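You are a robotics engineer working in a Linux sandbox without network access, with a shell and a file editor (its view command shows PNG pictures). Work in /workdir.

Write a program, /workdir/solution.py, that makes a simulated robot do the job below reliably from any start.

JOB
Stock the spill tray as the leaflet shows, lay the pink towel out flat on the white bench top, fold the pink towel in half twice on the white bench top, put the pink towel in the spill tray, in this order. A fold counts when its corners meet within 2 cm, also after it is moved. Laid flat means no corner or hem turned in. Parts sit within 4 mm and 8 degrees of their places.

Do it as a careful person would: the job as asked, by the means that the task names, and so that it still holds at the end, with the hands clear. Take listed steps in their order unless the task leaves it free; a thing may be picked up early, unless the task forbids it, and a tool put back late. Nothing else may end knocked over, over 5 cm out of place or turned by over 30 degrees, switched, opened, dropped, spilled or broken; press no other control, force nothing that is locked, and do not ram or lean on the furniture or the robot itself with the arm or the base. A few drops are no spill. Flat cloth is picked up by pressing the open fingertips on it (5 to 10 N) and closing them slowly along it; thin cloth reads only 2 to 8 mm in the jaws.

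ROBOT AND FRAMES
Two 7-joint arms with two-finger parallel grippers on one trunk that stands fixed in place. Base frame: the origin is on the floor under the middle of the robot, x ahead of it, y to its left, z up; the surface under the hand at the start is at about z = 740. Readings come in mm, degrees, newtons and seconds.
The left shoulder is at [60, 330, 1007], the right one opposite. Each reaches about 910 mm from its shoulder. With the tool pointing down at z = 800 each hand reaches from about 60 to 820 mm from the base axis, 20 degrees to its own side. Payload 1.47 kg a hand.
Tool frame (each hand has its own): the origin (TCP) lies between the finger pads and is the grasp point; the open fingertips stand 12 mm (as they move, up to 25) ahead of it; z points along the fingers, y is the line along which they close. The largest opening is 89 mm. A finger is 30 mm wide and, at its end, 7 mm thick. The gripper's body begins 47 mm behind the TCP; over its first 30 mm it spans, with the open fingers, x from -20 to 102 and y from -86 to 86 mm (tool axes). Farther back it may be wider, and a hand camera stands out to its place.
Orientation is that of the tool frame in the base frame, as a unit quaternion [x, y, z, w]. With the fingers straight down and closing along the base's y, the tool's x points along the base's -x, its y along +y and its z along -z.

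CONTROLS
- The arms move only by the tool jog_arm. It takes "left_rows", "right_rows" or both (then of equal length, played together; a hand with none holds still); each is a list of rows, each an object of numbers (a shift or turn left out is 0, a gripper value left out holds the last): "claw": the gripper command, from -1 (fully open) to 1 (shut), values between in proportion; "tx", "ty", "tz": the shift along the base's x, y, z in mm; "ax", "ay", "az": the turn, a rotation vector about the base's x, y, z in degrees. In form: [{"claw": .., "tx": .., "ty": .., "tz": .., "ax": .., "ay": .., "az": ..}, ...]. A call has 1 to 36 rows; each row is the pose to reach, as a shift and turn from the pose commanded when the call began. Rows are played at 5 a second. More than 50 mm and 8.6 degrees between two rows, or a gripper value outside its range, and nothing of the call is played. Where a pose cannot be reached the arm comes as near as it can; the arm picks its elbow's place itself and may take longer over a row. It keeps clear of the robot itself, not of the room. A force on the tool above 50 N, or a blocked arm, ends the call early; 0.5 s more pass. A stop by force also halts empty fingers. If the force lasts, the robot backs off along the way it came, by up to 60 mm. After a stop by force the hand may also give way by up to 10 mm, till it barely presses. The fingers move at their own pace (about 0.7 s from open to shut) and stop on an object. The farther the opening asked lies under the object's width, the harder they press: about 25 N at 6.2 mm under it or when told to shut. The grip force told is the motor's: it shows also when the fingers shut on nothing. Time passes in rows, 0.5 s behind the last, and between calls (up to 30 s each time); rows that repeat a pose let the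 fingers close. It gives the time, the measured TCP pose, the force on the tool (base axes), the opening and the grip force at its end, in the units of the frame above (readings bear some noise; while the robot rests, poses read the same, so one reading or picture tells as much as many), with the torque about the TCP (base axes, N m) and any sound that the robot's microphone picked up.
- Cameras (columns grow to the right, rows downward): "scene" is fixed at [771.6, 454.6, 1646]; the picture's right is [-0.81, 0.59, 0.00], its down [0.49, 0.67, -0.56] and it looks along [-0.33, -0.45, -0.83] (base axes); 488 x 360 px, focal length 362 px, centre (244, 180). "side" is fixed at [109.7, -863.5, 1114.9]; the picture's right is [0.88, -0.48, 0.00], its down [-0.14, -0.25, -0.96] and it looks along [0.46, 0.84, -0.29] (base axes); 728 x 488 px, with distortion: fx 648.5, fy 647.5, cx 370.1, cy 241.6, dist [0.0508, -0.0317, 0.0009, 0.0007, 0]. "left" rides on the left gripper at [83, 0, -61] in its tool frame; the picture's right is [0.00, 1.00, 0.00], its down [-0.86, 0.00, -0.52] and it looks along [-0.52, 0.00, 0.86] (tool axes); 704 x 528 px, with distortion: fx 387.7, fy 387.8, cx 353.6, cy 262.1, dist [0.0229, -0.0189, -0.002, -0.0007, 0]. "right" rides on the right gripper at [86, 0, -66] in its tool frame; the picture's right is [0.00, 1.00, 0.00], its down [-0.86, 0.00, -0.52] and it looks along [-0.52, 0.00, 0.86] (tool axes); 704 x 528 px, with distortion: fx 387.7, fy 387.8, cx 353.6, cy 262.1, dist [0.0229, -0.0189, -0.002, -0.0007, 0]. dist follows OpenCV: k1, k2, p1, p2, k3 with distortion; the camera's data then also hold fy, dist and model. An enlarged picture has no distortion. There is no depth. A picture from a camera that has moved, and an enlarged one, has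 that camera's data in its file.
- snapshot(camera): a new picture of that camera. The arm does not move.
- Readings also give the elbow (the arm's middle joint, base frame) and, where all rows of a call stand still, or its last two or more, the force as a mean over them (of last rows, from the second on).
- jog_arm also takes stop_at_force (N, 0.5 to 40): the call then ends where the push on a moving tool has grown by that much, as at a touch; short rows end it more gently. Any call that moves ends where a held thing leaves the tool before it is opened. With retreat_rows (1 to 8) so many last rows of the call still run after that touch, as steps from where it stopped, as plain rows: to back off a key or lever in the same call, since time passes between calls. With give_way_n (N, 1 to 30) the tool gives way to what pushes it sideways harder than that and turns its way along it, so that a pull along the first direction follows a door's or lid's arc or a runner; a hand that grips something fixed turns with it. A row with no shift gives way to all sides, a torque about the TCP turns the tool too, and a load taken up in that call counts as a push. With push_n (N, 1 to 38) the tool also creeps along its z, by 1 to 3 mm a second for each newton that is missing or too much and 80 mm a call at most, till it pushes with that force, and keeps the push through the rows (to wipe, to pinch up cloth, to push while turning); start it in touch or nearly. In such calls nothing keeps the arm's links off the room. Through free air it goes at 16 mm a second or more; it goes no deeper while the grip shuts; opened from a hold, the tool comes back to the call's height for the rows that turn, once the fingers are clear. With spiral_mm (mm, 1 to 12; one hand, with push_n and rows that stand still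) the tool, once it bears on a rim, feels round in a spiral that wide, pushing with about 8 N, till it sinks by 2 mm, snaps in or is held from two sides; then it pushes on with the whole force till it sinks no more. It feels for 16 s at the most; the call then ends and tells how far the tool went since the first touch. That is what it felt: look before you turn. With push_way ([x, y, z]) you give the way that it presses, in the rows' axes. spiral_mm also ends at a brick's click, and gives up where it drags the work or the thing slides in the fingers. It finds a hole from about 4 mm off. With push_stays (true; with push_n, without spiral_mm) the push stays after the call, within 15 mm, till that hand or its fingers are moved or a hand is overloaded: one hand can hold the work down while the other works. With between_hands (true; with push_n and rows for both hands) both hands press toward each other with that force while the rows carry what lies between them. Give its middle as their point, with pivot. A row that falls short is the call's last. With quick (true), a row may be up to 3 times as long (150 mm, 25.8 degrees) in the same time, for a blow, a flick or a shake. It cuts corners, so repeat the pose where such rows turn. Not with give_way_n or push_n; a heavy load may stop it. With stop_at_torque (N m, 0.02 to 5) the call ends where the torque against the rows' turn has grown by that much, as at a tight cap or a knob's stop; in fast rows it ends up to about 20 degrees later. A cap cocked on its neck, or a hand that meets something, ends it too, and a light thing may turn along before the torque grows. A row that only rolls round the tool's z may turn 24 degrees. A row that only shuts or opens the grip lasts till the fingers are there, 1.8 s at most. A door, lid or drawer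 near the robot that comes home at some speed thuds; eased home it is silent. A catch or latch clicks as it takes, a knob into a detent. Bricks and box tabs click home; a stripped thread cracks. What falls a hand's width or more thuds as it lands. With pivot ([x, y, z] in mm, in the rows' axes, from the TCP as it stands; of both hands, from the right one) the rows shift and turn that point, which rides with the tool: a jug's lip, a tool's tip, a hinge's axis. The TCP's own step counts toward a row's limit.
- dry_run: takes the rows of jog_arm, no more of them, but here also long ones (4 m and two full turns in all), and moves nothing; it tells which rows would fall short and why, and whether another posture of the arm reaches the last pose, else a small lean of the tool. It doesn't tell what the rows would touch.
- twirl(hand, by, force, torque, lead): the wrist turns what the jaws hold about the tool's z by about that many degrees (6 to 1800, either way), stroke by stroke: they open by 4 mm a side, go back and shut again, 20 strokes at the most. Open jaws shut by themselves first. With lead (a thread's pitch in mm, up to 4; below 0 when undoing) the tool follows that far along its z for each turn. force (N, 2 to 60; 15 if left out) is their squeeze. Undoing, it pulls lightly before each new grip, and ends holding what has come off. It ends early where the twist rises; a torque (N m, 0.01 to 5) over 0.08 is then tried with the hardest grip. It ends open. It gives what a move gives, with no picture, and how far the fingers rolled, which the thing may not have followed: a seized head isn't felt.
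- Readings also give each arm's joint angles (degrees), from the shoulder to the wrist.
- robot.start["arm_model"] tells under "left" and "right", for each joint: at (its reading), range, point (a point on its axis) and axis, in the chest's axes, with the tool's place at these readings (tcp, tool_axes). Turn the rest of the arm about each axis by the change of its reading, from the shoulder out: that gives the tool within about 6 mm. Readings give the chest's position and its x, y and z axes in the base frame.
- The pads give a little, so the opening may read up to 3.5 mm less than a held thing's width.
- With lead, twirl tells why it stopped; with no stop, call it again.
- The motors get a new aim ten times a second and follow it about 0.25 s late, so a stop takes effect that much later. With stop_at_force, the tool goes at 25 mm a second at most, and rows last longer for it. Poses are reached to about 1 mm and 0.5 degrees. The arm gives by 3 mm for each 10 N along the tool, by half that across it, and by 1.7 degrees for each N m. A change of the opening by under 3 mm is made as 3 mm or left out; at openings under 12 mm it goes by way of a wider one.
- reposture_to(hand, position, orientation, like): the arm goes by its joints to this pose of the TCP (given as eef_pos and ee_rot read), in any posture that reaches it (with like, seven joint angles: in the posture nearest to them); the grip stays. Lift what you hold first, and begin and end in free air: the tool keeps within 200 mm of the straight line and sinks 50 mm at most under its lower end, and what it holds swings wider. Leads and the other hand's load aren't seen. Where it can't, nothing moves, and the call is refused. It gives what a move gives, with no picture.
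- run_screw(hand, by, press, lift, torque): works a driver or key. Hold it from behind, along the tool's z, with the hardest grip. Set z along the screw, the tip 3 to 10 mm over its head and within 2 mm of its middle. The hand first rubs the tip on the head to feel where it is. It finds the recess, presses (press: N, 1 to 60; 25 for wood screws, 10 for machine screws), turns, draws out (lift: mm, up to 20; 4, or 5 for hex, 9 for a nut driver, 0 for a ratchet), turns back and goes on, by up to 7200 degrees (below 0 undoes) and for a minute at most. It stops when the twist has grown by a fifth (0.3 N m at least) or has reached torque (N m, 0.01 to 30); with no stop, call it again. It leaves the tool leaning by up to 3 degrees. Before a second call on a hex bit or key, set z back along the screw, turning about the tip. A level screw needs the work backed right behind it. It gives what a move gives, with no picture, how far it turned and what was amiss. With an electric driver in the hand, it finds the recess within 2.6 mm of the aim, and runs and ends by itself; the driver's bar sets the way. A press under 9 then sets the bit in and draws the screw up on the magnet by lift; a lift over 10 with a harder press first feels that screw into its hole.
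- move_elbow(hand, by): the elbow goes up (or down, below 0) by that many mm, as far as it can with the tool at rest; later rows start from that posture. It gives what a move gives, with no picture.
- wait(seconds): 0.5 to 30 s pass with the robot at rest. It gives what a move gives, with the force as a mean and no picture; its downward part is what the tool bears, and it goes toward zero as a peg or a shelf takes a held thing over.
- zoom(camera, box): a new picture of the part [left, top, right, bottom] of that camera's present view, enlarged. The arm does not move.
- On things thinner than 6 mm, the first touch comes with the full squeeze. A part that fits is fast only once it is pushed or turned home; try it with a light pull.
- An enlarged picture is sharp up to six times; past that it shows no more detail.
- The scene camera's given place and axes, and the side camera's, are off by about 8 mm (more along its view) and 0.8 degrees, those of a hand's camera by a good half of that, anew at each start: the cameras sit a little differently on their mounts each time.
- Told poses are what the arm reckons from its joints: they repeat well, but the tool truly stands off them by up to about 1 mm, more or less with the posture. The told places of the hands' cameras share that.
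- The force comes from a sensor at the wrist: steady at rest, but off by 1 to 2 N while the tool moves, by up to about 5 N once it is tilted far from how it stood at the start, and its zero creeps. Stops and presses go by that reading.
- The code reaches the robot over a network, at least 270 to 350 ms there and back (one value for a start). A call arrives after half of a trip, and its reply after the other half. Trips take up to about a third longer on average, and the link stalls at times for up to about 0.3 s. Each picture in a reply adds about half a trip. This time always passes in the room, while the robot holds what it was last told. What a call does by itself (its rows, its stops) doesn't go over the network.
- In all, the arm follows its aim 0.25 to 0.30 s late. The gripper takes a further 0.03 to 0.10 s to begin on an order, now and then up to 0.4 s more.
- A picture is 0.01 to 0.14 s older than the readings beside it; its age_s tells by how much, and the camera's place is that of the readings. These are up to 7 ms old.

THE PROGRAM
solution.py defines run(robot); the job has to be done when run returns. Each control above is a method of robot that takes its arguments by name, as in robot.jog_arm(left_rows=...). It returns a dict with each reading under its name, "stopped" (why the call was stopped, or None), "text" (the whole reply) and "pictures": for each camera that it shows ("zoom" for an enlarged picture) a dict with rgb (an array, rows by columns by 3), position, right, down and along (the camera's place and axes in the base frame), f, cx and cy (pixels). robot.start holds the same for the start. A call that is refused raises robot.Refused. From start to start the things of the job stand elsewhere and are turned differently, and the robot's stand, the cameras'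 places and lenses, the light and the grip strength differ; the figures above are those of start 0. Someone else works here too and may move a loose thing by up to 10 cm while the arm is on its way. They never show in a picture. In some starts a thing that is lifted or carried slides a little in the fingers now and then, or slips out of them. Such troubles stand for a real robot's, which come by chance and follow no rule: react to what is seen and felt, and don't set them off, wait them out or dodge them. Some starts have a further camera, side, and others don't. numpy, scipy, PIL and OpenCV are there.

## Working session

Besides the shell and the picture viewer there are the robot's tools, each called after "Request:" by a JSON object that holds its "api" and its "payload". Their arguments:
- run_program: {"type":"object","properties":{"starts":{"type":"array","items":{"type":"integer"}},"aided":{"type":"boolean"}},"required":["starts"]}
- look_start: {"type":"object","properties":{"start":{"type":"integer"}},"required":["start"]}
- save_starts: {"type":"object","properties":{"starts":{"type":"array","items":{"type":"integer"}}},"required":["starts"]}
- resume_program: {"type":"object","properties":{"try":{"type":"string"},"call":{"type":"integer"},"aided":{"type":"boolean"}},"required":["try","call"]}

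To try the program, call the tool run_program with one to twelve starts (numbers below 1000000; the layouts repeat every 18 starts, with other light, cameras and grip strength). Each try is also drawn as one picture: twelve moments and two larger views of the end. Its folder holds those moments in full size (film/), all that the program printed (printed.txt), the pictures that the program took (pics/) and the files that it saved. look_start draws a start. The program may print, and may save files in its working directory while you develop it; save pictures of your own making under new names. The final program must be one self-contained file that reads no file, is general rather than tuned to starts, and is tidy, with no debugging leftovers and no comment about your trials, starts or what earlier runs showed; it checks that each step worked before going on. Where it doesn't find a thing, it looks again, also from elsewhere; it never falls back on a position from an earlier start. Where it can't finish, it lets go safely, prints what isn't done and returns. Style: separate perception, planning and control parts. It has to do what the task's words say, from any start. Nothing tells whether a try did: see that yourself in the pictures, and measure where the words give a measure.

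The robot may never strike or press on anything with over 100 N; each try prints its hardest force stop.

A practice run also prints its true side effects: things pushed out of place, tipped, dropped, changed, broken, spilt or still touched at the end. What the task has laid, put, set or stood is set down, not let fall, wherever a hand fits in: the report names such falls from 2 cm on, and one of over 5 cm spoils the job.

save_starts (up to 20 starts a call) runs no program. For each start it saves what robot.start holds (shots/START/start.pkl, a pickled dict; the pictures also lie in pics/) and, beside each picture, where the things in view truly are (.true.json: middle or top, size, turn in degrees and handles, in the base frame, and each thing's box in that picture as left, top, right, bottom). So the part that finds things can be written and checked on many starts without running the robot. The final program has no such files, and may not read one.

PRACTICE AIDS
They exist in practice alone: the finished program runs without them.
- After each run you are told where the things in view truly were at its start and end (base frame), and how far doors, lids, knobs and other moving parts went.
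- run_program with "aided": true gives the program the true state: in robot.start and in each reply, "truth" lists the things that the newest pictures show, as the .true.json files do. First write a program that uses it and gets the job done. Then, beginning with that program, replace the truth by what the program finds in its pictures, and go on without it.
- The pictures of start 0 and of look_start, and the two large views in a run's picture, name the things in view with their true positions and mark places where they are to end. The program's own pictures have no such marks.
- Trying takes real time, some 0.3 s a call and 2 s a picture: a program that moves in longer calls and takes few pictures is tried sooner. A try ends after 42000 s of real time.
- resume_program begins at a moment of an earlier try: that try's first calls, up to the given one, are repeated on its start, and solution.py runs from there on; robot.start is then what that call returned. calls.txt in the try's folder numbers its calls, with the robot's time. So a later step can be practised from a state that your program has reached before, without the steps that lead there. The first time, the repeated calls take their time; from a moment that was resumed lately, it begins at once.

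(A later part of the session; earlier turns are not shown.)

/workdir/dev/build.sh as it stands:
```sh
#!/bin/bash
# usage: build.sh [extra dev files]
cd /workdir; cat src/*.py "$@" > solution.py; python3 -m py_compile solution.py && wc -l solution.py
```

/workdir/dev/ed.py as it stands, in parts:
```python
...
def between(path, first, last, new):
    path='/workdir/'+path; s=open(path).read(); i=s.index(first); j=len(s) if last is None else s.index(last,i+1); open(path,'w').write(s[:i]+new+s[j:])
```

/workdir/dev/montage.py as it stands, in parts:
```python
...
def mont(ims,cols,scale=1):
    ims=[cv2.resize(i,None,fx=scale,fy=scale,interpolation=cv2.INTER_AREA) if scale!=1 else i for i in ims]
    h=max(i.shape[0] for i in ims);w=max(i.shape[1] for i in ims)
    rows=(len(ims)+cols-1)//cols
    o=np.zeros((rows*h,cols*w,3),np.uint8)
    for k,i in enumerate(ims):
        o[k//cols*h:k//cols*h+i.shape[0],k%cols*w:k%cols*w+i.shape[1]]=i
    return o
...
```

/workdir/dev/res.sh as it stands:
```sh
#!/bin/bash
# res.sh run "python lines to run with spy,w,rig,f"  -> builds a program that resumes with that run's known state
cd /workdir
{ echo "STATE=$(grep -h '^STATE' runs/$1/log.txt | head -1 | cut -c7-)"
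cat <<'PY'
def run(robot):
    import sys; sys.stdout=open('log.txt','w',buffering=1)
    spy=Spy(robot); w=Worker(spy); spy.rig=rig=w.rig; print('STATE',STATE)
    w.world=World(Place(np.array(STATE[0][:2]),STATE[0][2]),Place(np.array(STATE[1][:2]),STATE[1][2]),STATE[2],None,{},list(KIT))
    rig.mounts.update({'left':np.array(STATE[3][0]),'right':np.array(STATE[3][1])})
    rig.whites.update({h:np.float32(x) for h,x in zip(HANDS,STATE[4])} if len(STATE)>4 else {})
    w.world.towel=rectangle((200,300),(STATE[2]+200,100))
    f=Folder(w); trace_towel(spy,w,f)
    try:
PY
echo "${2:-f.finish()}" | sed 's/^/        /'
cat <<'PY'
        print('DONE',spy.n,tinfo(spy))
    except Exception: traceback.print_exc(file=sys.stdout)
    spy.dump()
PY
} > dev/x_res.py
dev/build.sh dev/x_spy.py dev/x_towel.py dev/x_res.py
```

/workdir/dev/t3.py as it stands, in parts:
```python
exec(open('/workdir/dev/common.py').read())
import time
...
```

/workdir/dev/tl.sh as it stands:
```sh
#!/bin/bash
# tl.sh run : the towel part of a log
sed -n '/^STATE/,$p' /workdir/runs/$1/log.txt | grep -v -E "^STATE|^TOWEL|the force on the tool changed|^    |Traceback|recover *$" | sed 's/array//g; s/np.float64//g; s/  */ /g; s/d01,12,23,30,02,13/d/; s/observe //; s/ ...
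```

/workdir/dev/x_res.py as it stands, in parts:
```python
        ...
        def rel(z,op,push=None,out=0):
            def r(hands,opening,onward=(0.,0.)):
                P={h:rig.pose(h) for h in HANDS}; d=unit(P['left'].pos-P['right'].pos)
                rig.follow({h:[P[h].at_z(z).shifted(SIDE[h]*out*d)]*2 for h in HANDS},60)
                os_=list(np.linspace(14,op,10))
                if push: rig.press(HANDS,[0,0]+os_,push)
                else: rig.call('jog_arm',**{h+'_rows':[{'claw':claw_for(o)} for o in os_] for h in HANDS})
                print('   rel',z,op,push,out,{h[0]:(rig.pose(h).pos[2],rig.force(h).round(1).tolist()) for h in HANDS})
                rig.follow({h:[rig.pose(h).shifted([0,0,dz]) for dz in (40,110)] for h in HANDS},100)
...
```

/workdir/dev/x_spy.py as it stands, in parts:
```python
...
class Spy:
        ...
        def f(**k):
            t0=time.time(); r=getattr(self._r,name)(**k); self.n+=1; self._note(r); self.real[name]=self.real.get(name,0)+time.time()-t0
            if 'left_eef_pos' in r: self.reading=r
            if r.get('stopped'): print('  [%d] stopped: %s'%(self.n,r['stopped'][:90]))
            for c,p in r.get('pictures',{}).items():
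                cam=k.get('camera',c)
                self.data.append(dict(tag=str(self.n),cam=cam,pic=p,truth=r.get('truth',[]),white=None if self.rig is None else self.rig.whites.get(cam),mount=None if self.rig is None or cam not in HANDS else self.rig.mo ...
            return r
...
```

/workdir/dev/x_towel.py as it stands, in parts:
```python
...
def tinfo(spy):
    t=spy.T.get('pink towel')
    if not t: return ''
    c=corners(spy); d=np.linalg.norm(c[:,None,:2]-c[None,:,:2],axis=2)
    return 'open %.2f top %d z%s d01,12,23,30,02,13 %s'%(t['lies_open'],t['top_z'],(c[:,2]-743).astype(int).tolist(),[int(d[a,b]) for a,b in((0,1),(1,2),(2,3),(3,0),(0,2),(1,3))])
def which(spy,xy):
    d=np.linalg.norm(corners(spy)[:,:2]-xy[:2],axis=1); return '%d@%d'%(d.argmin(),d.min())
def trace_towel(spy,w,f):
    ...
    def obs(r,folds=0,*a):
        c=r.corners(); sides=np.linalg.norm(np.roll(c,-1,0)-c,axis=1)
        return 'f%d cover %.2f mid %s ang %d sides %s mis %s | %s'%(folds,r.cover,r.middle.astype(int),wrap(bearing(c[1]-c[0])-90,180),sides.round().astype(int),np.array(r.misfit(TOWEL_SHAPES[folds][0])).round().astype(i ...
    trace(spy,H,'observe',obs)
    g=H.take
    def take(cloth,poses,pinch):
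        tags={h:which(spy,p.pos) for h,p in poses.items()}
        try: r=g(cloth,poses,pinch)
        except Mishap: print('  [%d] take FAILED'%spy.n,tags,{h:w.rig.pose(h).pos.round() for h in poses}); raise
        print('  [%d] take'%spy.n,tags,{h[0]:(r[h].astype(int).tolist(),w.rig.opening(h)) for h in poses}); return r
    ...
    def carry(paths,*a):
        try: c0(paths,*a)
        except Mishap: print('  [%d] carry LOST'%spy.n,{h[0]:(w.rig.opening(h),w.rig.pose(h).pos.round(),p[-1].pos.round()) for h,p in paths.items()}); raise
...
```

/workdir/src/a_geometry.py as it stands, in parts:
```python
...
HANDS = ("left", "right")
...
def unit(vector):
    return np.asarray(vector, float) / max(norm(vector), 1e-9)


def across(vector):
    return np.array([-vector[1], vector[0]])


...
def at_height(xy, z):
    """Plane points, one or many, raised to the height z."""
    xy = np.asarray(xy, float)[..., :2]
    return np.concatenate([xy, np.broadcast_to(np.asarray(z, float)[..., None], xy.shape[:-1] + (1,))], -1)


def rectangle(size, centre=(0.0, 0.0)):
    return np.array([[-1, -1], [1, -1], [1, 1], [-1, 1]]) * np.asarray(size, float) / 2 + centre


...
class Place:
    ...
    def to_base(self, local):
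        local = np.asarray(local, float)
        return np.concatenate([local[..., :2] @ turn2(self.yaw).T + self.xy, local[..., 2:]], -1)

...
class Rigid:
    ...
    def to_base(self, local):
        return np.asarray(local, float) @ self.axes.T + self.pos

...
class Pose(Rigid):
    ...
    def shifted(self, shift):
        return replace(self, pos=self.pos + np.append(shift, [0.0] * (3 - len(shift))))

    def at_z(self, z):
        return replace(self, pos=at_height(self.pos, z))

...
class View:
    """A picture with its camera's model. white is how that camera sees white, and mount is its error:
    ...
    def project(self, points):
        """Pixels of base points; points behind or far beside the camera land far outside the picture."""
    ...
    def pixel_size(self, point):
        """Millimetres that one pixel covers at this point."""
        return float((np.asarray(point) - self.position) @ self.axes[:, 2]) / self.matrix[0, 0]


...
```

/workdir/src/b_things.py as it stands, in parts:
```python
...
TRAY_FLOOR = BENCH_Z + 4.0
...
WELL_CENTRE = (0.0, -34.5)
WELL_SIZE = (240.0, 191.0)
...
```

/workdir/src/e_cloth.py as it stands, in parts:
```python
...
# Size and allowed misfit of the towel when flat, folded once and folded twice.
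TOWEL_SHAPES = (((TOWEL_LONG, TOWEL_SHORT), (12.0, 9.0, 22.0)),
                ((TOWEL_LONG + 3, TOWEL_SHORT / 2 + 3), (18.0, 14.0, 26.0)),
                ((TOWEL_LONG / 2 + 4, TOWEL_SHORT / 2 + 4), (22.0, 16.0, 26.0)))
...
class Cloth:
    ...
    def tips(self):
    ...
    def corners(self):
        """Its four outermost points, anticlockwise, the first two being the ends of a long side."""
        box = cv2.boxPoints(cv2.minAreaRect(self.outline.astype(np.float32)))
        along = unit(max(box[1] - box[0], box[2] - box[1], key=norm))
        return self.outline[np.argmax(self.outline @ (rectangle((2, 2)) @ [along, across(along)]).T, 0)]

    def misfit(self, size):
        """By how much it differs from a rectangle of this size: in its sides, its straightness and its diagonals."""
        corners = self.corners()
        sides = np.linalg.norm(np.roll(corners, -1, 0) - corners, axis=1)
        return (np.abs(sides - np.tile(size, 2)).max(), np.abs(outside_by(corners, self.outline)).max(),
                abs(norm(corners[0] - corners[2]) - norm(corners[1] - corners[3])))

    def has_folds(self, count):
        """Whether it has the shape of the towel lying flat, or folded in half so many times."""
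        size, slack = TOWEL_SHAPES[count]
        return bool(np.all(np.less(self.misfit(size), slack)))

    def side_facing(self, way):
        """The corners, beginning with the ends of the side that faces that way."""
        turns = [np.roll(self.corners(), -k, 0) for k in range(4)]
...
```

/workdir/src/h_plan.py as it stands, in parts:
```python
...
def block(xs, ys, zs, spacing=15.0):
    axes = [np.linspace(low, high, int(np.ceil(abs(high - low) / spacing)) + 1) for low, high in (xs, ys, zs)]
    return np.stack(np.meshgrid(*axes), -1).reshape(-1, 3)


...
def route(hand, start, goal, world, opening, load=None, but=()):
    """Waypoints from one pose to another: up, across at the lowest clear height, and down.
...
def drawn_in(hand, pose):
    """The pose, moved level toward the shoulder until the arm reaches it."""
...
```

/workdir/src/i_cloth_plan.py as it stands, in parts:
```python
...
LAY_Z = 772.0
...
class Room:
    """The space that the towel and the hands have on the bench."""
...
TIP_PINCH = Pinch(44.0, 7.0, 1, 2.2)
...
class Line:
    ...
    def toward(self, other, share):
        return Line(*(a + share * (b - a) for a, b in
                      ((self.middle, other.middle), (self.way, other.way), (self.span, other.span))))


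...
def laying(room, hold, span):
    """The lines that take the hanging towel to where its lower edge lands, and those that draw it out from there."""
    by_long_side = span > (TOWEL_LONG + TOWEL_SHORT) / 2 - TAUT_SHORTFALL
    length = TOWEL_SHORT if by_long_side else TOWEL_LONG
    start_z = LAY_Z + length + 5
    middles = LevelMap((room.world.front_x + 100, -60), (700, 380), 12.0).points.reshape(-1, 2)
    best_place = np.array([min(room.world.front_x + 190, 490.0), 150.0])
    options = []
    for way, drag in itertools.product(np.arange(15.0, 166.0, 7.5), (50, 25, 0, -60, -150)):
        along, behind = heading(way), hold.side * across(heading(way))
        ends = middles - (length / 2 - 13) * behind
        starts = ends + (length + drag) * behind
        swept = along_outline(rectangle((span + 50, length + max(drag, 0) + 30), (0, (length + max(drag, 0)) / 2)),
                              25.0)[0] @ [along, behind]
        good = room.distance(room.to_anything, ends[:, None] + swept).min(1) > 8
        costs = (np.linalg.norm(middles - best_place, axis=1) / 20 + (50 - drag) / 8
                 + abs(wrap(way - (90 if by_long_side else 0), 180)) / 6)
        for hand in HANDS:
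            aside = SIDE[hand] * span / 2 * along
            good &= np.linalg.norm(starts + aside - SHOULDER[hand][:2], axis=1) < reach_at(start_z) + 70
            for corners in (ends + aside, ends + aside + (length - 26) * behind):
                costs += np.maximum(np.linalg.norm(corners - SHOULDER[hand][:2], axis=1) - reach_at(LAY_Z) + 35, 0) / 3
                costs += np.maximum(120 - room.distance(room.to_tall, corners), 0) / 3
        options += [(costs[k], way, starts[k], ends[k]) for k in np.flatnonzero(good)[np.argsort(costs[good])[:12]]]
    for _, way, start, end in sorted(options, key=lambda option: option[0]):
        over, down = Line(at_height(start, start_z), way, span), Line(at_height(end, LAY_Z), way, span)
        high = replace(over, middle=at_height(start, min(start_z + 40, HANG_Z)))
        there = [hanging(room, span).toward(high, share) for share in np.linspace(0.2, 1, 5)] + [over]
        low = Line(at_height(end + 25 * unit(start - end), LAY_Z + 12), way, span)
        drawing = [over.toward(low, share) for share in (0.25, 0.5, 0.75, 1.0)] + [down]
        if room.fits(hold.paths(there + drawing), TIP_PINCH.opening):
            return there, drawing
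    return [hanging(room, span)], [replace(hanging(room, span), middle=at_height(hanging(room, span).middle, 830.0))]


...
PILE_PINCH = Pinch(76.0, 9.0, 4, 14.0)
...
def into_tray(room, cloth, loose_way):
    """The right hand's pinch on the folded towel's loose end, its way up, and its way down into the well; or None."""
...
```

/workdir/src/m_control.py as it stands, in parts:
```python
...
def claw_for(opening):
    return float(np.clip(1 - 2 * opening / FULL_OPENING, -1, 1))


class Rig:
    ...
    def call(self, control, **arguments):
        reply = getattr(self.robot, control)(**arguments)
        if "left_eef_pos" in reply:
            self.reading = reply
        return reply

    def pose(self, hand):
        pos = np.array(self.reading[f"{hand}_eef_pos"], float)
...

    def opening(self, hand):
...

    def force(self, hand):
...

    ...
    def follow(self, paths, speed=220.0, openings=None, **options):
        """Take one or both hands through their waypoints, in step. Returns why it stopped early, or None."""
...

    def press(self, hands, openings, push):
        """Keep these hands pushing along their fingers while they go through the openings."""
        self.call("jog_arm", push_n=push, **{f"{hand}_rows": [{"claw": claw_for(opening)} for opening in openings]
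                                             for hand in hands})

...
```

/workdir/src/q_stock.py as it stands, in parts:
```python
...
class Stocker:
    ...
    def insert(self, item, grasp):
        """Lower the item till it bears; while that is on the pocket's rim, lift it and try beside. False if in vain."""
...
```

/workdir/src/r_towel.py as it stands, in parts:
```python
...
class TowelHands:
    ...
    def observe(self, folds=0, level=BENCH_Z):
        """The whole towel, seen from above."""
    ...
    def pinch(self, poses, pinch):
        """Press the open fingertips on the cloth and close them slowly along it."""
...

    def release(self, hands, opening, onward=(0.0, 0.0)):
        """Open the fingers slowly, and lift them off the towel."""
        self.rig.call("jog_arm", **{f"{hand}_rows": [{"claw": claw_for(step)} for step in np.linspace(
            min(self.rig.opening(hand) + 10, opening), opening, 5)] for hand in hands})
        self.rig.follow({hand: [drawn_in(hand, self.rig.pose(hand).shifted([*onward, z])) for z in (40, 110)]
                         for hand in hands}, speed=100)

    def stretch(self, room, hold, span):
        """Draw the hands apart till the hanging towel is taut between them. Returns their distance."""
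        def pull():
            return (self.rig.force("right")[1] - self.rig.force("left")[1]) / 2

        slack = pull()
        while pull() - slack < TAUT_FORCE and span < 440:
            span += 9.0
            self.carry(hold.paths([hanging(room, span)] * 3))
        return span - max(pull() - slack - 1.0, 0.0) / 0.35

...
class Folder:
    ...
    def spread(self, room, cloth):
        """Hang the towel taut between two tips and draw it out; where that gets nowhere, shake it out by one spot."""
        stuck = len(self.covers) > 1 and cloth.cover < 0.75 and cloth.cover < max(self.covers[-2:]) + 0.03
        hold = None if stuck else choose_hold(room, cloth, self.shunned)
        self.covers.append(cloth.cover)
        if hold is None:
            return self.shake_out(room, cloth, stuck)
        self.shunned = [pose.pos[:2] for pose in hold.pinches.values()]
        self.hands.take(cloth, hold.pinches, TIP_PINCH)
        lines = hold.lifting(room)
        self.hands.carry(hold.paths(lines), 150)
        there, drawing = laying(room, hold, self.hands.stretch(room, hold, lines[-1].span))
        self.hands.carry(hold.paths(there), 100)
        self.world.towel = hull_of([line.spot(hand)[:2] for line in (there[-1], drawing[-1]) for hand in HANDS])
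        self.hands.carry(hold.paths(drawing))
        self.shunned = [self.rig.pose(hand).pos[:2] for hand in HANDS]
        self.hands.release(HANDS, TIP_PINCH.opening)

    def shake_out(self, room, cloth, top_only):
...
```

Request:
{"api": "resume_program", "payload": {"try": "029_start17", "call": 292, "aided": true}}

```text
start 17: the program ran to its end; ended at 878 s after 105 calls; force stops 0; side effects: none; picture: runs/030_start17/film.png
truly, at the start (base frame, mm): spill tray middle [438.0, -263.0, 756.0], turned -85.0 degrees; disinfectant bottle middle [719.0, 172.0, 796.0], turned 117.0 degrees; absorbent shaker middle [451.0, 370.0, 785.0], turned 145.0 degrees; glove pack middle [488.0, 143.0, 782.0], turned -14.0 degrees; waste bag roll middle [466.0, 234.0, 787.0], turned -75.0 degrees; wipe pack middle [340.0, 345.0, 777.0], turned -148.0 degrees; pink towel middle [379.0, 37.0, 760.0], its own corners [[403.0, 72.0, 743.0], [453.0, -55.0, 743.0], [284.0, -71.0, 743.0], [380.0, 94.0, 794.0]], 30% lying open; white bench top top [578.0, -80.0, 740.0], turned -90.0 degrees; spill tray top [404.0, -267.0, 744.0], turned -85.0 degrees; leaflet middle [728.0, -194.0, 873.0], turned -97.0 degrees
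truly, at the end (base frame, mm): spill tray middle [438.0, -263.0, 756.0], turned -85.0 degrees; disinfectant bottle middle [527.0, -158.0, 800.0], turned -28.0 degrees; absorbent shaker middle [533.0, -212.0, 789.0], turned -14.0 degrees; glove pack middle [537.0, -263.0, 786.0], turned -85.0 degrees; waste bag roll middle [540.0, -304.0, 791.0], turned 126.0 degrees; wipe pack middle [546.0, -351.0, 781.0], turned 5.0 degrees; pink towel middle [402.0, 176.0, 744.0], its own corners [[510.0, -28.0, 744.0], [551.0, 347.0, 743.0], [289.0, 376.0, 759.0], [240.0, 14.0, 745.0]], 96% lying open; white bench top top [578.0, -80.0, 740.0], turned -90.0 degrees; spill tray top [404.0, -267.0, 744.0], turned -85.0 degrees
```

```bash
cd /workdir && dev/tl.sh 030_start17 | grep -v take; grep "   rel" runs/030_start17/log.txt | sed 's/np.float64//g'
```

```text
 [2 t596] f0 cover 0.97 mid [415 166] ang -6 sides [376 276 367 274] mis [ 9 16 14] | open 0.95 top 757 z[0, 0, 13, 1] d [378, 265, 362, 272, 459, 455]
 [13 t625] laying ('span', 338, 'side', -1.0, 'way', (82.5), 'drag', 326, 'end', ([292., 184]))
 rel 772 70 None 0 {'l': ((772.0), [0.0, -0.7, -0.5]), 'r': ((771.5), [0.0, -0.4, 0.7])}
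 [23 t652] f0 cover 0.96 mid [420 159] ang -7 sides [377 272 369 272] mis [ 7 17 6] | open 0.95 top 759 z[0, 0, 15, 6] d [377, 262, 361, 269, 455, 454]
 [33 t677] laying ('span', 334, 'side', 1.0, 'way', (90.0), 'drag', 326, 'end', ([565., 276]))
 rel 767 50 None 0 {'l': ((767.3), [-0.1, -0.8, 2.3]), 'r': ((767.2), [-0.2, -0.4, 1.5])}
 [43 t705] f0 cover 0.98 mid [441 274] ang 0 sides [379 273 364 265] mis [12 10 7] | open 0.97 top 749 z[1, 0, 1, 5] d [363, 266, 379, 269, 455, 458]
 [54 t735] laying ('span', 338, 'side', -1.0, 'way', (82.5), 'drag', 326, 'end', ([292., 184]))
 rel 768 50 3 0 {'l': ((767.1), [-0.4, -0.4, 2.0]), 'r': ((766.4), [0.2, -0.6, 2.0])}
 [64 t761] f0 cover 0.98 mid [417 170] ang -6 sides [379 264 361 269] mis [15 14 6] | open 0.97 top 748 z[0, 0, 0, 4] d [378, 265, 360, 266, 453, 457]
 [74 t792] laying ('span', 334, 'side', 1.0, 'way', (90.0), 'drag', 326, 'end', ([565., 276]))
 rel 768 70 3 0 {'l': ((762.8), [-0.4, -0.3, 1.8]), 'r': ((762.4), [0.2, -0.6, 1.7])}
 [84 t820] f0 cover 0.98 mid [441 273] ang 0 sides [376 267 372 261] mis [15 10 10] | open 0.97 top 749 z[0, 0, 1, 4] d [371, 260, 376, 265, 453, 459]
 [95 t850] laying ('span', 342, 'side', -1.0, 'way', (82.5), 'drag', 326, 'end', ([280., 184]))
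 rel 772 50 None 6 {'l': ((771.5), [-0.4, -0.8, -0.4]), 'r': ((773.1), [0.2, -0.7, 1.0])}
 [105 t877] f0 cover 0.97 mid [403 172] ang -6 sides [376 276 371 272] mis [ 5 17 15] | open 0.96 top 760 z[1, 0, 16, 2] d [377, 263, 365, 273, 460, 455]
DONE 105 open 0.96 top 760 z[1, 0, 16, 2] d [377, 263, 365, 273, 460, 455]
REAL 820 {'jog_arm': 770, 'snapshot': 16, 'reposture_to': 31} 16 pics
   rel 772 70 None 0 {'l': ((772.0), [0.0, -0.7, -0.5]), 'r': ((771.5), [0.0, -0.4, 0.7])}
   rel 767 50 None 0 {'l': ((767.3), [-0.1, -0.8, 2.3]), 'r': ((767.2), [-0.2, -0.4, 1.5])}
   rel 768 50 3 0 {'l': ((767.1), [-0.4, -0.4, 2.0]), 'r': ((766.4), [0.2, -0.6, 2.0])}
   rel 768 70 3 0 {'l': ((762.8), [-0.4, -0.3, 1.8]), 'r': ((762.4), [0.2, -0.6, 1.7])}
   rel 772 50 None 6 {'l': ((771.5), [-0.4, -0.8, -0.4]), 'r': ((773.1), [0.2, -0.7, 1.0])}
```

```bash
cd /workdir && python3 - <<'EOF'
import sys; sys.path.insert(0,'/workdir/dev'); from ed import *
p='src/r_towel.py'
between(p,'    def release(self, hands, opening, onward=(0.0, 0.0)):','    def stretch(','''    def release(self, hands, opening, onward=(0.0, 0.0)):
        """Open the fingers slowly, and lift them off the towel."""
        self.rig.open_slowly(hands, opening)
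        self.leave(hands, onward)

    def smooth_down(self, hands):
        """Let go with the fingertips lightly on the cloth, so that they smooth out the pleat of the pinch."""
        self.rig.follow({hand: [self.rig.pose(hand).at_z(LAY_Z - 3)] for hand in hands}, speed=60)
        self.rig.press(hands, [0.0, 0.0, *np.linspace(14.0, 62.0, 9)], 2.5)
        self.leave(hands)

    def leave(self, hands, onward=(0.0, 0.0)):
        self.rig.follow({hand: [drawn_in(hand, self.rig.pose(hand).shifted([*onward, z])) for z in (40, 110)]
                         for hand in hands}, speed=100)

''')
sub(p,'''        self.hands.release(HANDS, TIP_PINCH.opening)
''','''        self.hands.smooth_down(HANDS)
''')
sub('src/m_control.py','''    def press(self''','''    def open_slowly(self, hands, opening):
        self.call("jog_arm", **{f"{hand}_rows": [{"claw": claw_for(step)} for step in np.linspace(
            min(self.opening(hand) + 10, opening), opening, 5)] for hand in hands})

    def press(self''')
p='src/i_cloth_plan.py'
sub(p,'''        drawing = [over.toward(low, share) for share in (0.25, 0.5, 0.75, 1.0)] + [down]
''','''        drawing = [over.toward(low, share) for share in (0.25, 0.5, 0.75, 1.0)]
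        drawing += [down, replace(down, middle=at_height(end + 6 * unit(start - end), LAY_Z))]
''')
sub(p,'(50, 25, 0, -60, -150)','(35, 15, 0, -60, -150)')
sub(p,'(50 - drag) / 8','(35 - drag) / 8')
p='src/e_cloth.py'
sub(p,'(12.0, 9.0, 22.0)','(17.0, 16.0, 24.0)')
sub(p,'''        size, slack = TOWEL_SHAPES[count]
        return bool(np.all(np.less(self.misfit(size), slack)))
''','''        size, slack = TOWEL_SHAPES[count]
        if count == 0 and (self.cover < 0.96 or sum(tip.doubt < 2.5 for tip in self.tips()) < 4):
            return False
        return bool(np.all(np.less(self.misfit(size), slack)))
''')
sub('dev/x_towel.py',"mis %s | %s'%(","mis %s dbt %s | %s'%(")
sub('dev/x_towel.py',".round().astype(int),tinfo(spy))\n",".round().astype(int),np.sort([t.doubt for t in r.tips()])[:4].max(initial=0).round(1),tinfo(spy)+(rel(spy,f.loose_way) if folds and f.loose_way is not None else ''))\n")
sub('dev/x_towel.py',"def which(","""def rel(spy,way):
    c=corners(spy); c=c[np.argsort(c[:,2])]; A=np.array([way,across(way)]).T
    if np.ptp(c[:,:2]@A,axis=0).max()<90: return ' REL %s'%((c[1:,:2]-c[0,:2])@A).round().astype(int).tolist()
    lo,hi=c[:2],c[2:]; lo=lo[np.argsort(lo[:,1])]; hi=hi[np.argsort(hi[:,1])]; A[:,1]*=np.sign(A[1,1])
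    return ' REL %s'%((hi-lo)[:,:2]@A).round().astype(int).tolist()
def which(""")
EOF
dev/res.sh 029_start17 'globals()["MOST_GOES"]=6; f.finish()'
```

```text
2328 solution.py
```

Request:
{"api": "resume_program", "payload": {"try": "029_start17", "call": 292, "aided": true}}

```text
start 17: the program ran to its end; ended at 892 s after 107 calls; force stops 0; side effects: none; picture: runs/031_start17/film.png
truly, at the start (base frame, mm): spill tray middle [438.0, -263.0, 756.0], turned -85.0 degrees; disinfectant bottle middle [719.0, 172.0, 796.0], turned 117.0 degrees; absorbent shaker middle [451.0, 370.0, 785.0], turned 145.0 degrees; glove pack middle [488.0, 143.0, 782.0], turned -14.0 degrees; waste bag roll middle [466.0, 234.0, 787.0], turned -75.0 degrees; wipe pack middle [340.0, 345.0, 777.0], turned -148.0 degrees; pink towel middle [379.0, 37.0, 760.0], its own corners [[403.0, 72.0, 743.0], [453.0, -55.0, 743.0], [284.0, -71.0, 743.0], [380.0, 94.0, 794.0]], 30% lying open; white bench top top [578.0, -80.0, 740.0], turned -90.0 degrees; spill tray top [404.0, -267.0, 744.0], turned -85.0 degrees; leaflet middle [728.0, -194.0, 873.0], turned -97.0 degrees
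truly, at the end (base frame, mm): spill tray middle [438.0, -263.0, 756.0], turned -85.0 degrees; disinfectant bottle middle [527.0, -158.0, 800.0], turned -28.0 degrees; absorbent shaker middle [533.0, -212.0, 789.0], turned -14.0 degrees; glove pack middle [537.0, -263.0, 786.0], turned -85.0 degrees; waste bag roll middle [540.0, -304.0, 791.0], turned 126.0 degrees; wipe pack middle [546.0, -351.0, 781.0], turned 5.0 degrees; pink towel middle [407.0, -285.0, 766.0], its own corners [[426.0, -343.0, 747.0], [456.0, -363.0, 757.0], [454.0, -368.0, 748.0], [444.0, -356.0, 747.0]], 20% lying open; white bench top top [578.0, -80.0, 740.0], turned -90.0 degrees; spill tray top [404.0, -267.0, 744.0], turned -85.0 degrees; leaflet middle [728.0, -194.0, 873.0], turned -97.0 degrees
```

```bash
cd /workdir && W=230 dev/tl.sh 031_start17
```

```text
 [2 t596] f0 cover 0.97 mid [415 166] ang -6 sides [378 276 369 273] mis [ 7 16 15] dbt 3.0 | open 0.95 top 757 z[0, 0, 13, 1] d [378, 265, 362, 272, 459, 455]
 [9] take {'left': '2@6', 'right': '3@17'} {'l': ([2, 0], 5.2), 'r': ([0, 0], 4.0)}
 [14 t635] laying ('span', 347, 'side', -1.0, 'way', (82.5), 'drag', 305, 'end', ([286., 184]))
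 [24 t661] f0 cover 0.97 mid [409 157] ang -7 sides [379 269 363 268] mis [13 16 2] dbt 2.6 | open 0.96 top 748 z[0, 0, 4, 4] d [377, 267, 362, 266, 458, 454]
 [31] take {'left': '2@17', 'right': '3@14'} {'l': ([2, 1], 4.4), 'r': ([0, 1], 5.6)}
 [34 t691] laying ('span', 334, 'side', -1.0, 'way', (82.5), 'drag', 305, 'end', ([298., 184]))
 [44 t718] f0 cover 0.97 mid [420 164] ang -7 sides [377 266 358 266] mis [18 16 6] dbt 2.7 | open 0.96 top 752 z[0, 0, 1, 5] d [378, 264, 355, 263, 451, 452]
 [51] take {'left': '1@18', 'right': '0@17'} {'l': ([1, 0], 4.0), 'r': ([1, 2], 6.4)}
 [55 t750] laying ('span', 337, 'side', 1.0, 'way', (90.0), 'drag', 285, 'end', ([523., 156]))
 [65 t774] f0 cover 0.98 mid [406 150] ang 0 sides [377 269 365 261] mis [15 8 19] dbt 1.9 | open 0.98 top 751 z[1, 0, 1, 4] d [363, 262, 377, 265, 447, 461]
 [72] take {'left': '2@23', 'right': '3@19'} {'l': ([0, 1], 4.4), 'r': ([1, 0], 4.4)}
 [80 t814] f1 cover 0.49 mid [474 150] ang -2 sides [380 135 376 132] mis [9 3 2] dbt 1.6 | open 0.50 top 757 z[0, 0, 10, 12] d [374, 9, 369, 4, 365, 378] REL [[2, -4], [-1, -9]]
 [85] press {'l': (9.2, (770.7), (4.78))}
 [85] take {'left': '2@58'} {'l': ([-1, 1], 9.2)}
 [93 t846] f2 cover 0.24 mid [471 52] ang -2 sides [191 130 178 132] mis [14 4 3] dbt 3.7 | open 0.26 top 770 z[0, 20, 12, 6] d [4, 4, 3, 5, 8, 2] REL [[5, 2], [8, 2], [4, 0]]
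 [99] press {'r': (20.0, (779.5), (7.63))}
 [99] take {'right': '0@67'} {'r': ([-1, 2], 20.0)}
 [107 t891] f2 cover 0.17 mid [ 403 -279] ang 15 sides [169 71 169 124] mis [71 12 4] dbt 6.5 | open 0.20 top 805 z[4, 14, 5, 4] d [36, 5, 15, 22, 37, 13] REL [[12, 19], [24, 29], [19, 31]]
DONE 107 open 0.20 top 805 z[4, 14, 5, 4] d [36, 5, 15, 22, 37, 13]
REAL 706 {'jog_arm': 667, 'snapshot': 14, 'reposture_to': 23} 18 pics
```

```bash
cd /workdir && ls runs/031_start17/film | tr '\n' ' '; python3 - <<'EOF'
import pickle,cv2,sys,glob,numpy as np
sys.path.insert(0,'dev'); from montage import mont
d=pickle.load(open('runs/031_start17/data.pkl','rb')); E={e['tag']:e for e in d}
ims=[E[t]['pic']['rgb'][...,::-1].copy() for t in ('80','93',[e['tag'] for e in d if 93<int(e['tag'])<100][-1],'107')]
cv2.imwrite('view/a.png',mont(ims,2,0.9))
EOF
```

```text
00_595s.png 01_630s.png 02_630s.png 03_665s.png 04_702s.png 05_741s.png 06_741s.png 07_782s.png 08_828s.png 09_876s.png 10_876s.png 11_892s.png 
```

View /workdir/view/a.png

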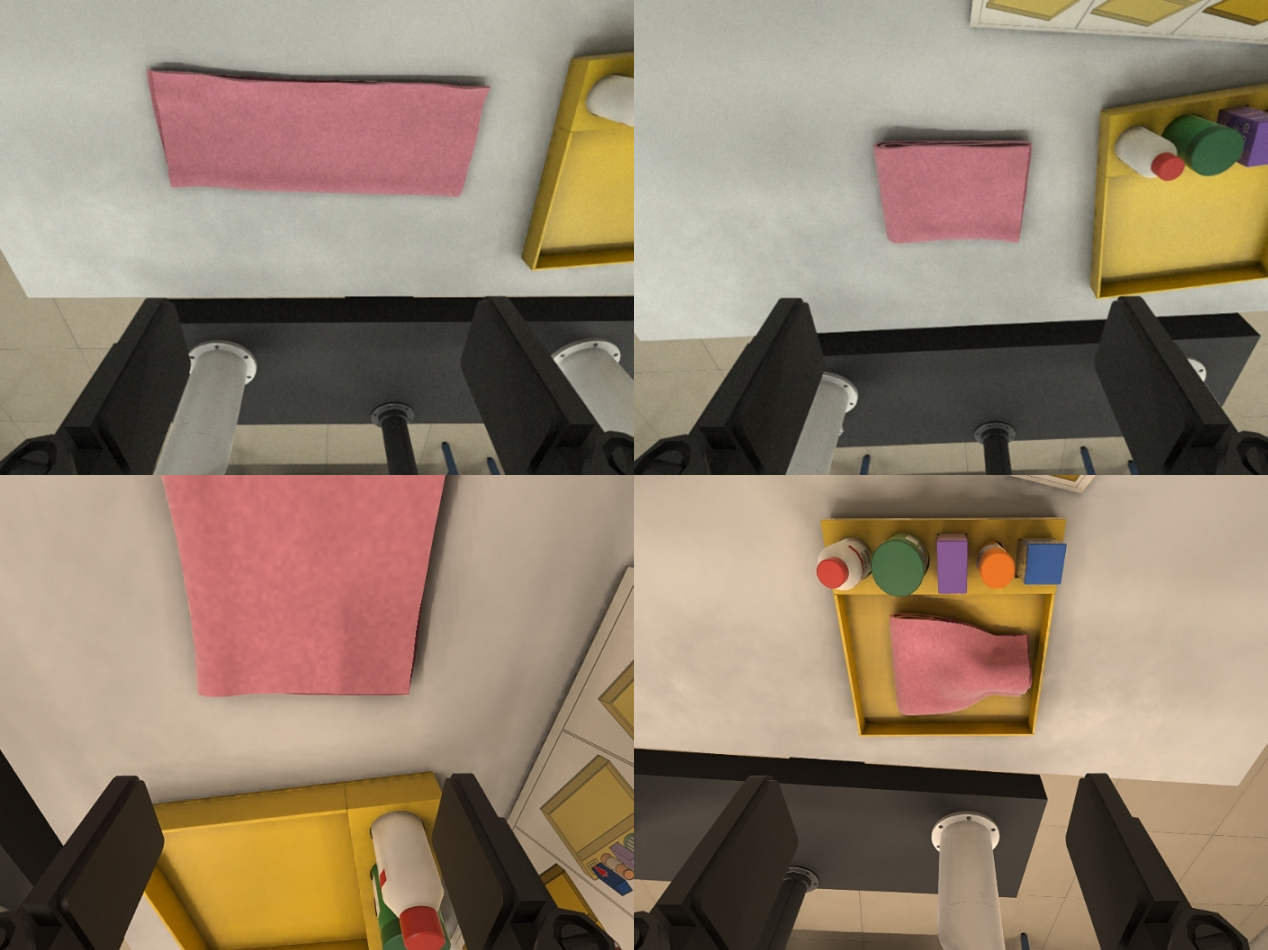

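```bash
cd /workdir && cat >> dev/x_towel.py <<'EOF'
def snap(rig,point,half=110,cams=('side','scene')):
    for cam in cams:
        if cam not in FIXED:
            try: FIXED[cam]=View(rig.robot._r.snapshot(camera=cam)['pictures'][cam],np.ones(3))
            except Exception: FIXED[cam]=None
        v=FIXED[cam]
        if v is None: continue
        px=v.project(np.array(point,float)); r=half/v.pixel_size(point); h,w_=v.rgb.shape[:2]
        box=[max(px[0]-r*1.3,0),max(px[1]-r,0),min(px[0]+r*1.3,w_),min(px[1]+r,h)]
        if box[2]-box[0]>10 and box[3]-box[1]>10: rig.call('zoom',camera=cam,box=[int(b) for b in box]); return
FIXED={}
EOF
cat > /tmp/exp.py <<'EOF'
H=f.hands; f.loose_way=way=np.array([0.,-1]); w.world.towel=rectangle((130,190),(470,52))
c=H.observe(2); room=Room(w.world); pose,up,down=into_tray(room,c,way)
def st(tag):
    p=rig.pose('right').pos; snap(rig,p-[0,0,45],95); print('  [%d]'%spy.n,tag,p.round(),rig.opening('right'),rig.force('right').round(1),tinfo(spy),rel(spy,way))
sh=H.take(c,{'right':pose},PILE_PINCH)['right']; st('pinched')
H.carry({'right':[p.shifted(sh) for p in up]}); st('up'); w.world.towel=None
H.carry({'right':route('right',rig.pose('right'),down[0],w.world,30.,block((-45,45),(-75,75),(0,175),25.))},110); st('over')
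H.carry({'right':down[1:4]},100); st('half')
H.carry({'right':down[4:5]},100); st('low')
H.carry({'right':down[5:]},100); st('down')
rig.press(['right'],[0,0,0,0,0]+list(np.linspace(26,84,14)),6); st('opened')
H.leave(['right']); w.world.towel=w.world.tray.to_base(rectangle(WELL_SIZE,WELL_CENTRE)); H.observe(2,TRAY_FLOOR)
EOF
dev/res.sh 029_start17 "$(cat /tmp/exp.py)"; grep -n "" runs/031_start17/calls.txt | sed -n '384,387p'
```

```text
2350 solution.py
384:384 846.3 s jog_arm
385:385 846.6 s snapshot
386:386 849.9 s reposture_to
387:387 852.9 s reposture_to
```

Request:
{"api": "resume_program", "payload": {"try": "031_start17", "call": 385, "aided": true}}

```text
start 17: the program ran to its end; ended at 902 s after 26 calls; force stops 0; side effects: none; picture: runs/032_start17/film.png
truly, at the start (base frame, mm): spill tray middle [438.0, -263.0, 756.0], turned -85.0 degrees; disinfectant bottle middle [719.0, 172.0, 796.0], turned 117.0 degrees; absorbent shaker middle [451.0, 370.0, 785.0], turned 145.0 degrees; glove pack middle [488.0, 143.0, 782.0], turned -14.0 degrees; waste bag roll middle [466.0, 234.0, 787.0], turned -75.0 degrees; wipe pack middle [340.0, 345.0, 777.0], turned -148.0 degrees; pink towel middle [379.0, 37.0, 760.0], its own corners [[403.0, 72.0, 743.0], [453.0, -55.0, 743.0], [284.0, -71.0, 743.0], [380.0, 94.0, 794.0]], 30% lying open; white bench top top [578.0, -80.0, 740.0], turned -90.0 degrees; spill tray top [404.0, -267.0, 744.0], turned -85.0 degrees; leaflet middle [728.0, -194.0, 873.0], turned -97.0 degrees
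truly, at the end (base frame, mm): spill tray middle [438.0, -263.0, 756.0], turned -85.0 degrees; disinfectant bottle middle [527.0, -158.0, 800.0], turned -28.0 degrees; absorbent shaker middle [533.0, -212.0, 789.0], turned -14.0 degrees; glove pack middle [537.0, -263.0, 786.0], turned -85.0 degrees; waste bag roll middle [540.0, -304.0, 791.0], turned 126.0 degrees; wipe pack middle [546.0, -351.0, 781.0], turned 5.0 degrees; pink towel middle [407.0, -285.0, 765.0], its own corners [[421.0, -338.0, 747.0], [453.0, -365.0, 757.0], [451.0, -370.0, 747.0], [433.0, -354.0, 747.0]], 20% lying open; white bench top top [578.0, -80.0, 740.0], turned -90.0 degrees; spill tray top [404.0, -267.0, 744.0], turned -85.0 degrees; leaflet middle [728.0, -194.0, 873.0], turned -97.0 degrees
```

```bash
cd /workdir && W=200 dev/tl.sh 032_start17; cat > dev/zooms.py <<'EOF'
import pickle,cv2,sys,glob,numpy as np
sys.path.insert(0,'/workdir/dev'); from montage import mont
ims=[]
for run in sys.argv[2:]:
    d=pickle.load(open(f'/workdir/runs/{run}/data.pkl','rb'))
    for e in [e for e in d[:-1] if e['cam'] in('side','scene')]+d[-1:]:
        im=cv2.resize(e['pic']['rgb'][...,::-1],(400,300),interpolation=cv2.INTER_AREA); cv2.putText(im,e['tag'],(5,20),0,0.6,(0,0,255),2); ims.append(im)
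cv2.imwrite('/workdir/view/a.png',mont(ims,int(sys.argv[1]),1.0))
EOF
python3 dev/zooms.py 4 032_start17
```

```text
 [2 t847] f2 cover 0.24 mid [471 52] ang -2 sides [191 129 177 134] mis [15 5 3] dbt 3.6 | open 0.26 top 770 z[0, 20, 12, 6] d [4, 4, 3, 5, 8, 2] REL [[5, 2], [8, 2], [4, 0]]
 [8] press {'r': (20.8, (779.1), (7.12))}
 [8] take {'right': '0@68'} {'r': ([-1, 1], 20.8)}
 [9] pinched [466 -11 779] 20.8 [-0.3 -1 7.1] open 0.20 top 786 z[-1, 22, 14, 6] d [3, 6, 3, 6, 9, 5] REL [[6, 3], [9, 1], [3, -2]]
 [11] up [471 134 972] 19.2 [-0.4 -1.1 0.1] open 0.12 top 980 z[161, 184, 176, 168] d [21, 8, 8, 10, 19, 12] REL [[5, 9], [9, 17], [1, 21]]
 [13] over [ 397 -183 983] 19.2 [-0.3 -1.1 0.5] open 0.11 top 990 z[170, 193, 185, 177] d [20, 9, 8, 9, 18, 12] REL [[4, 9], [7, 17], [-2, 20]]
 [15] half [ 406 -280 867] 19.2 [-0.3 -0.8 0 ] open 0.12 top 874 z[55, 78, 70, 62] d [20, 9, 8, 9, 18, 12] REL [[3, 9], [6, 17], [-3, 20]]
 [17] low [ 410 -319 817] 19.2 [-0.4 -0.9 0.7] open 0.17 top 824 z[4, 28, 20, 11] d [22, 9, 9, 11, 21, 13] REL [[6, 10], [9, 19], [0, 22]]
 [19] down [ 413 -342 793] 19.2 [-0.1 -0.4 5.5] open 0.19 top 800 z[2, 10, 4, 4] d [34, 5, 21, 16, 37, 19] REL [[27, 26], [13, 10], [22, 27]]
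 [20] press {'r': (84.0, (772.7), (3.11))}
 [21] opened [ 411 -342 773] 84.0 [-0.1 -1.2 3.1] open 0.20 top 796 z[4, 18, 5, 4] d [41, 4, 24, 19, 43, 23] REL [[15, 12], [31, 31], [27, 32]]
 [25 t901] f2 cover 0.17 mid [ 402 -280] ang 13 sides [171 73 168 125] mis [69 12 5] dbt 6.7 | open 0.20 top 803 z[4, 14, 4, 4] d [41, 5, 24, 20, 43, 22] REL [[32, 30], [16, 12], [27, 32]]
DONE 25 open 0.20 top 803 z[4, 14, 4, 4] d [41, 5, 24, 20, 43, 22]
REAL 285 {'jog_arm': 253, 'snapshot': 3, 'reposture_to': 4, 'zoom': 22} 10 pics
```

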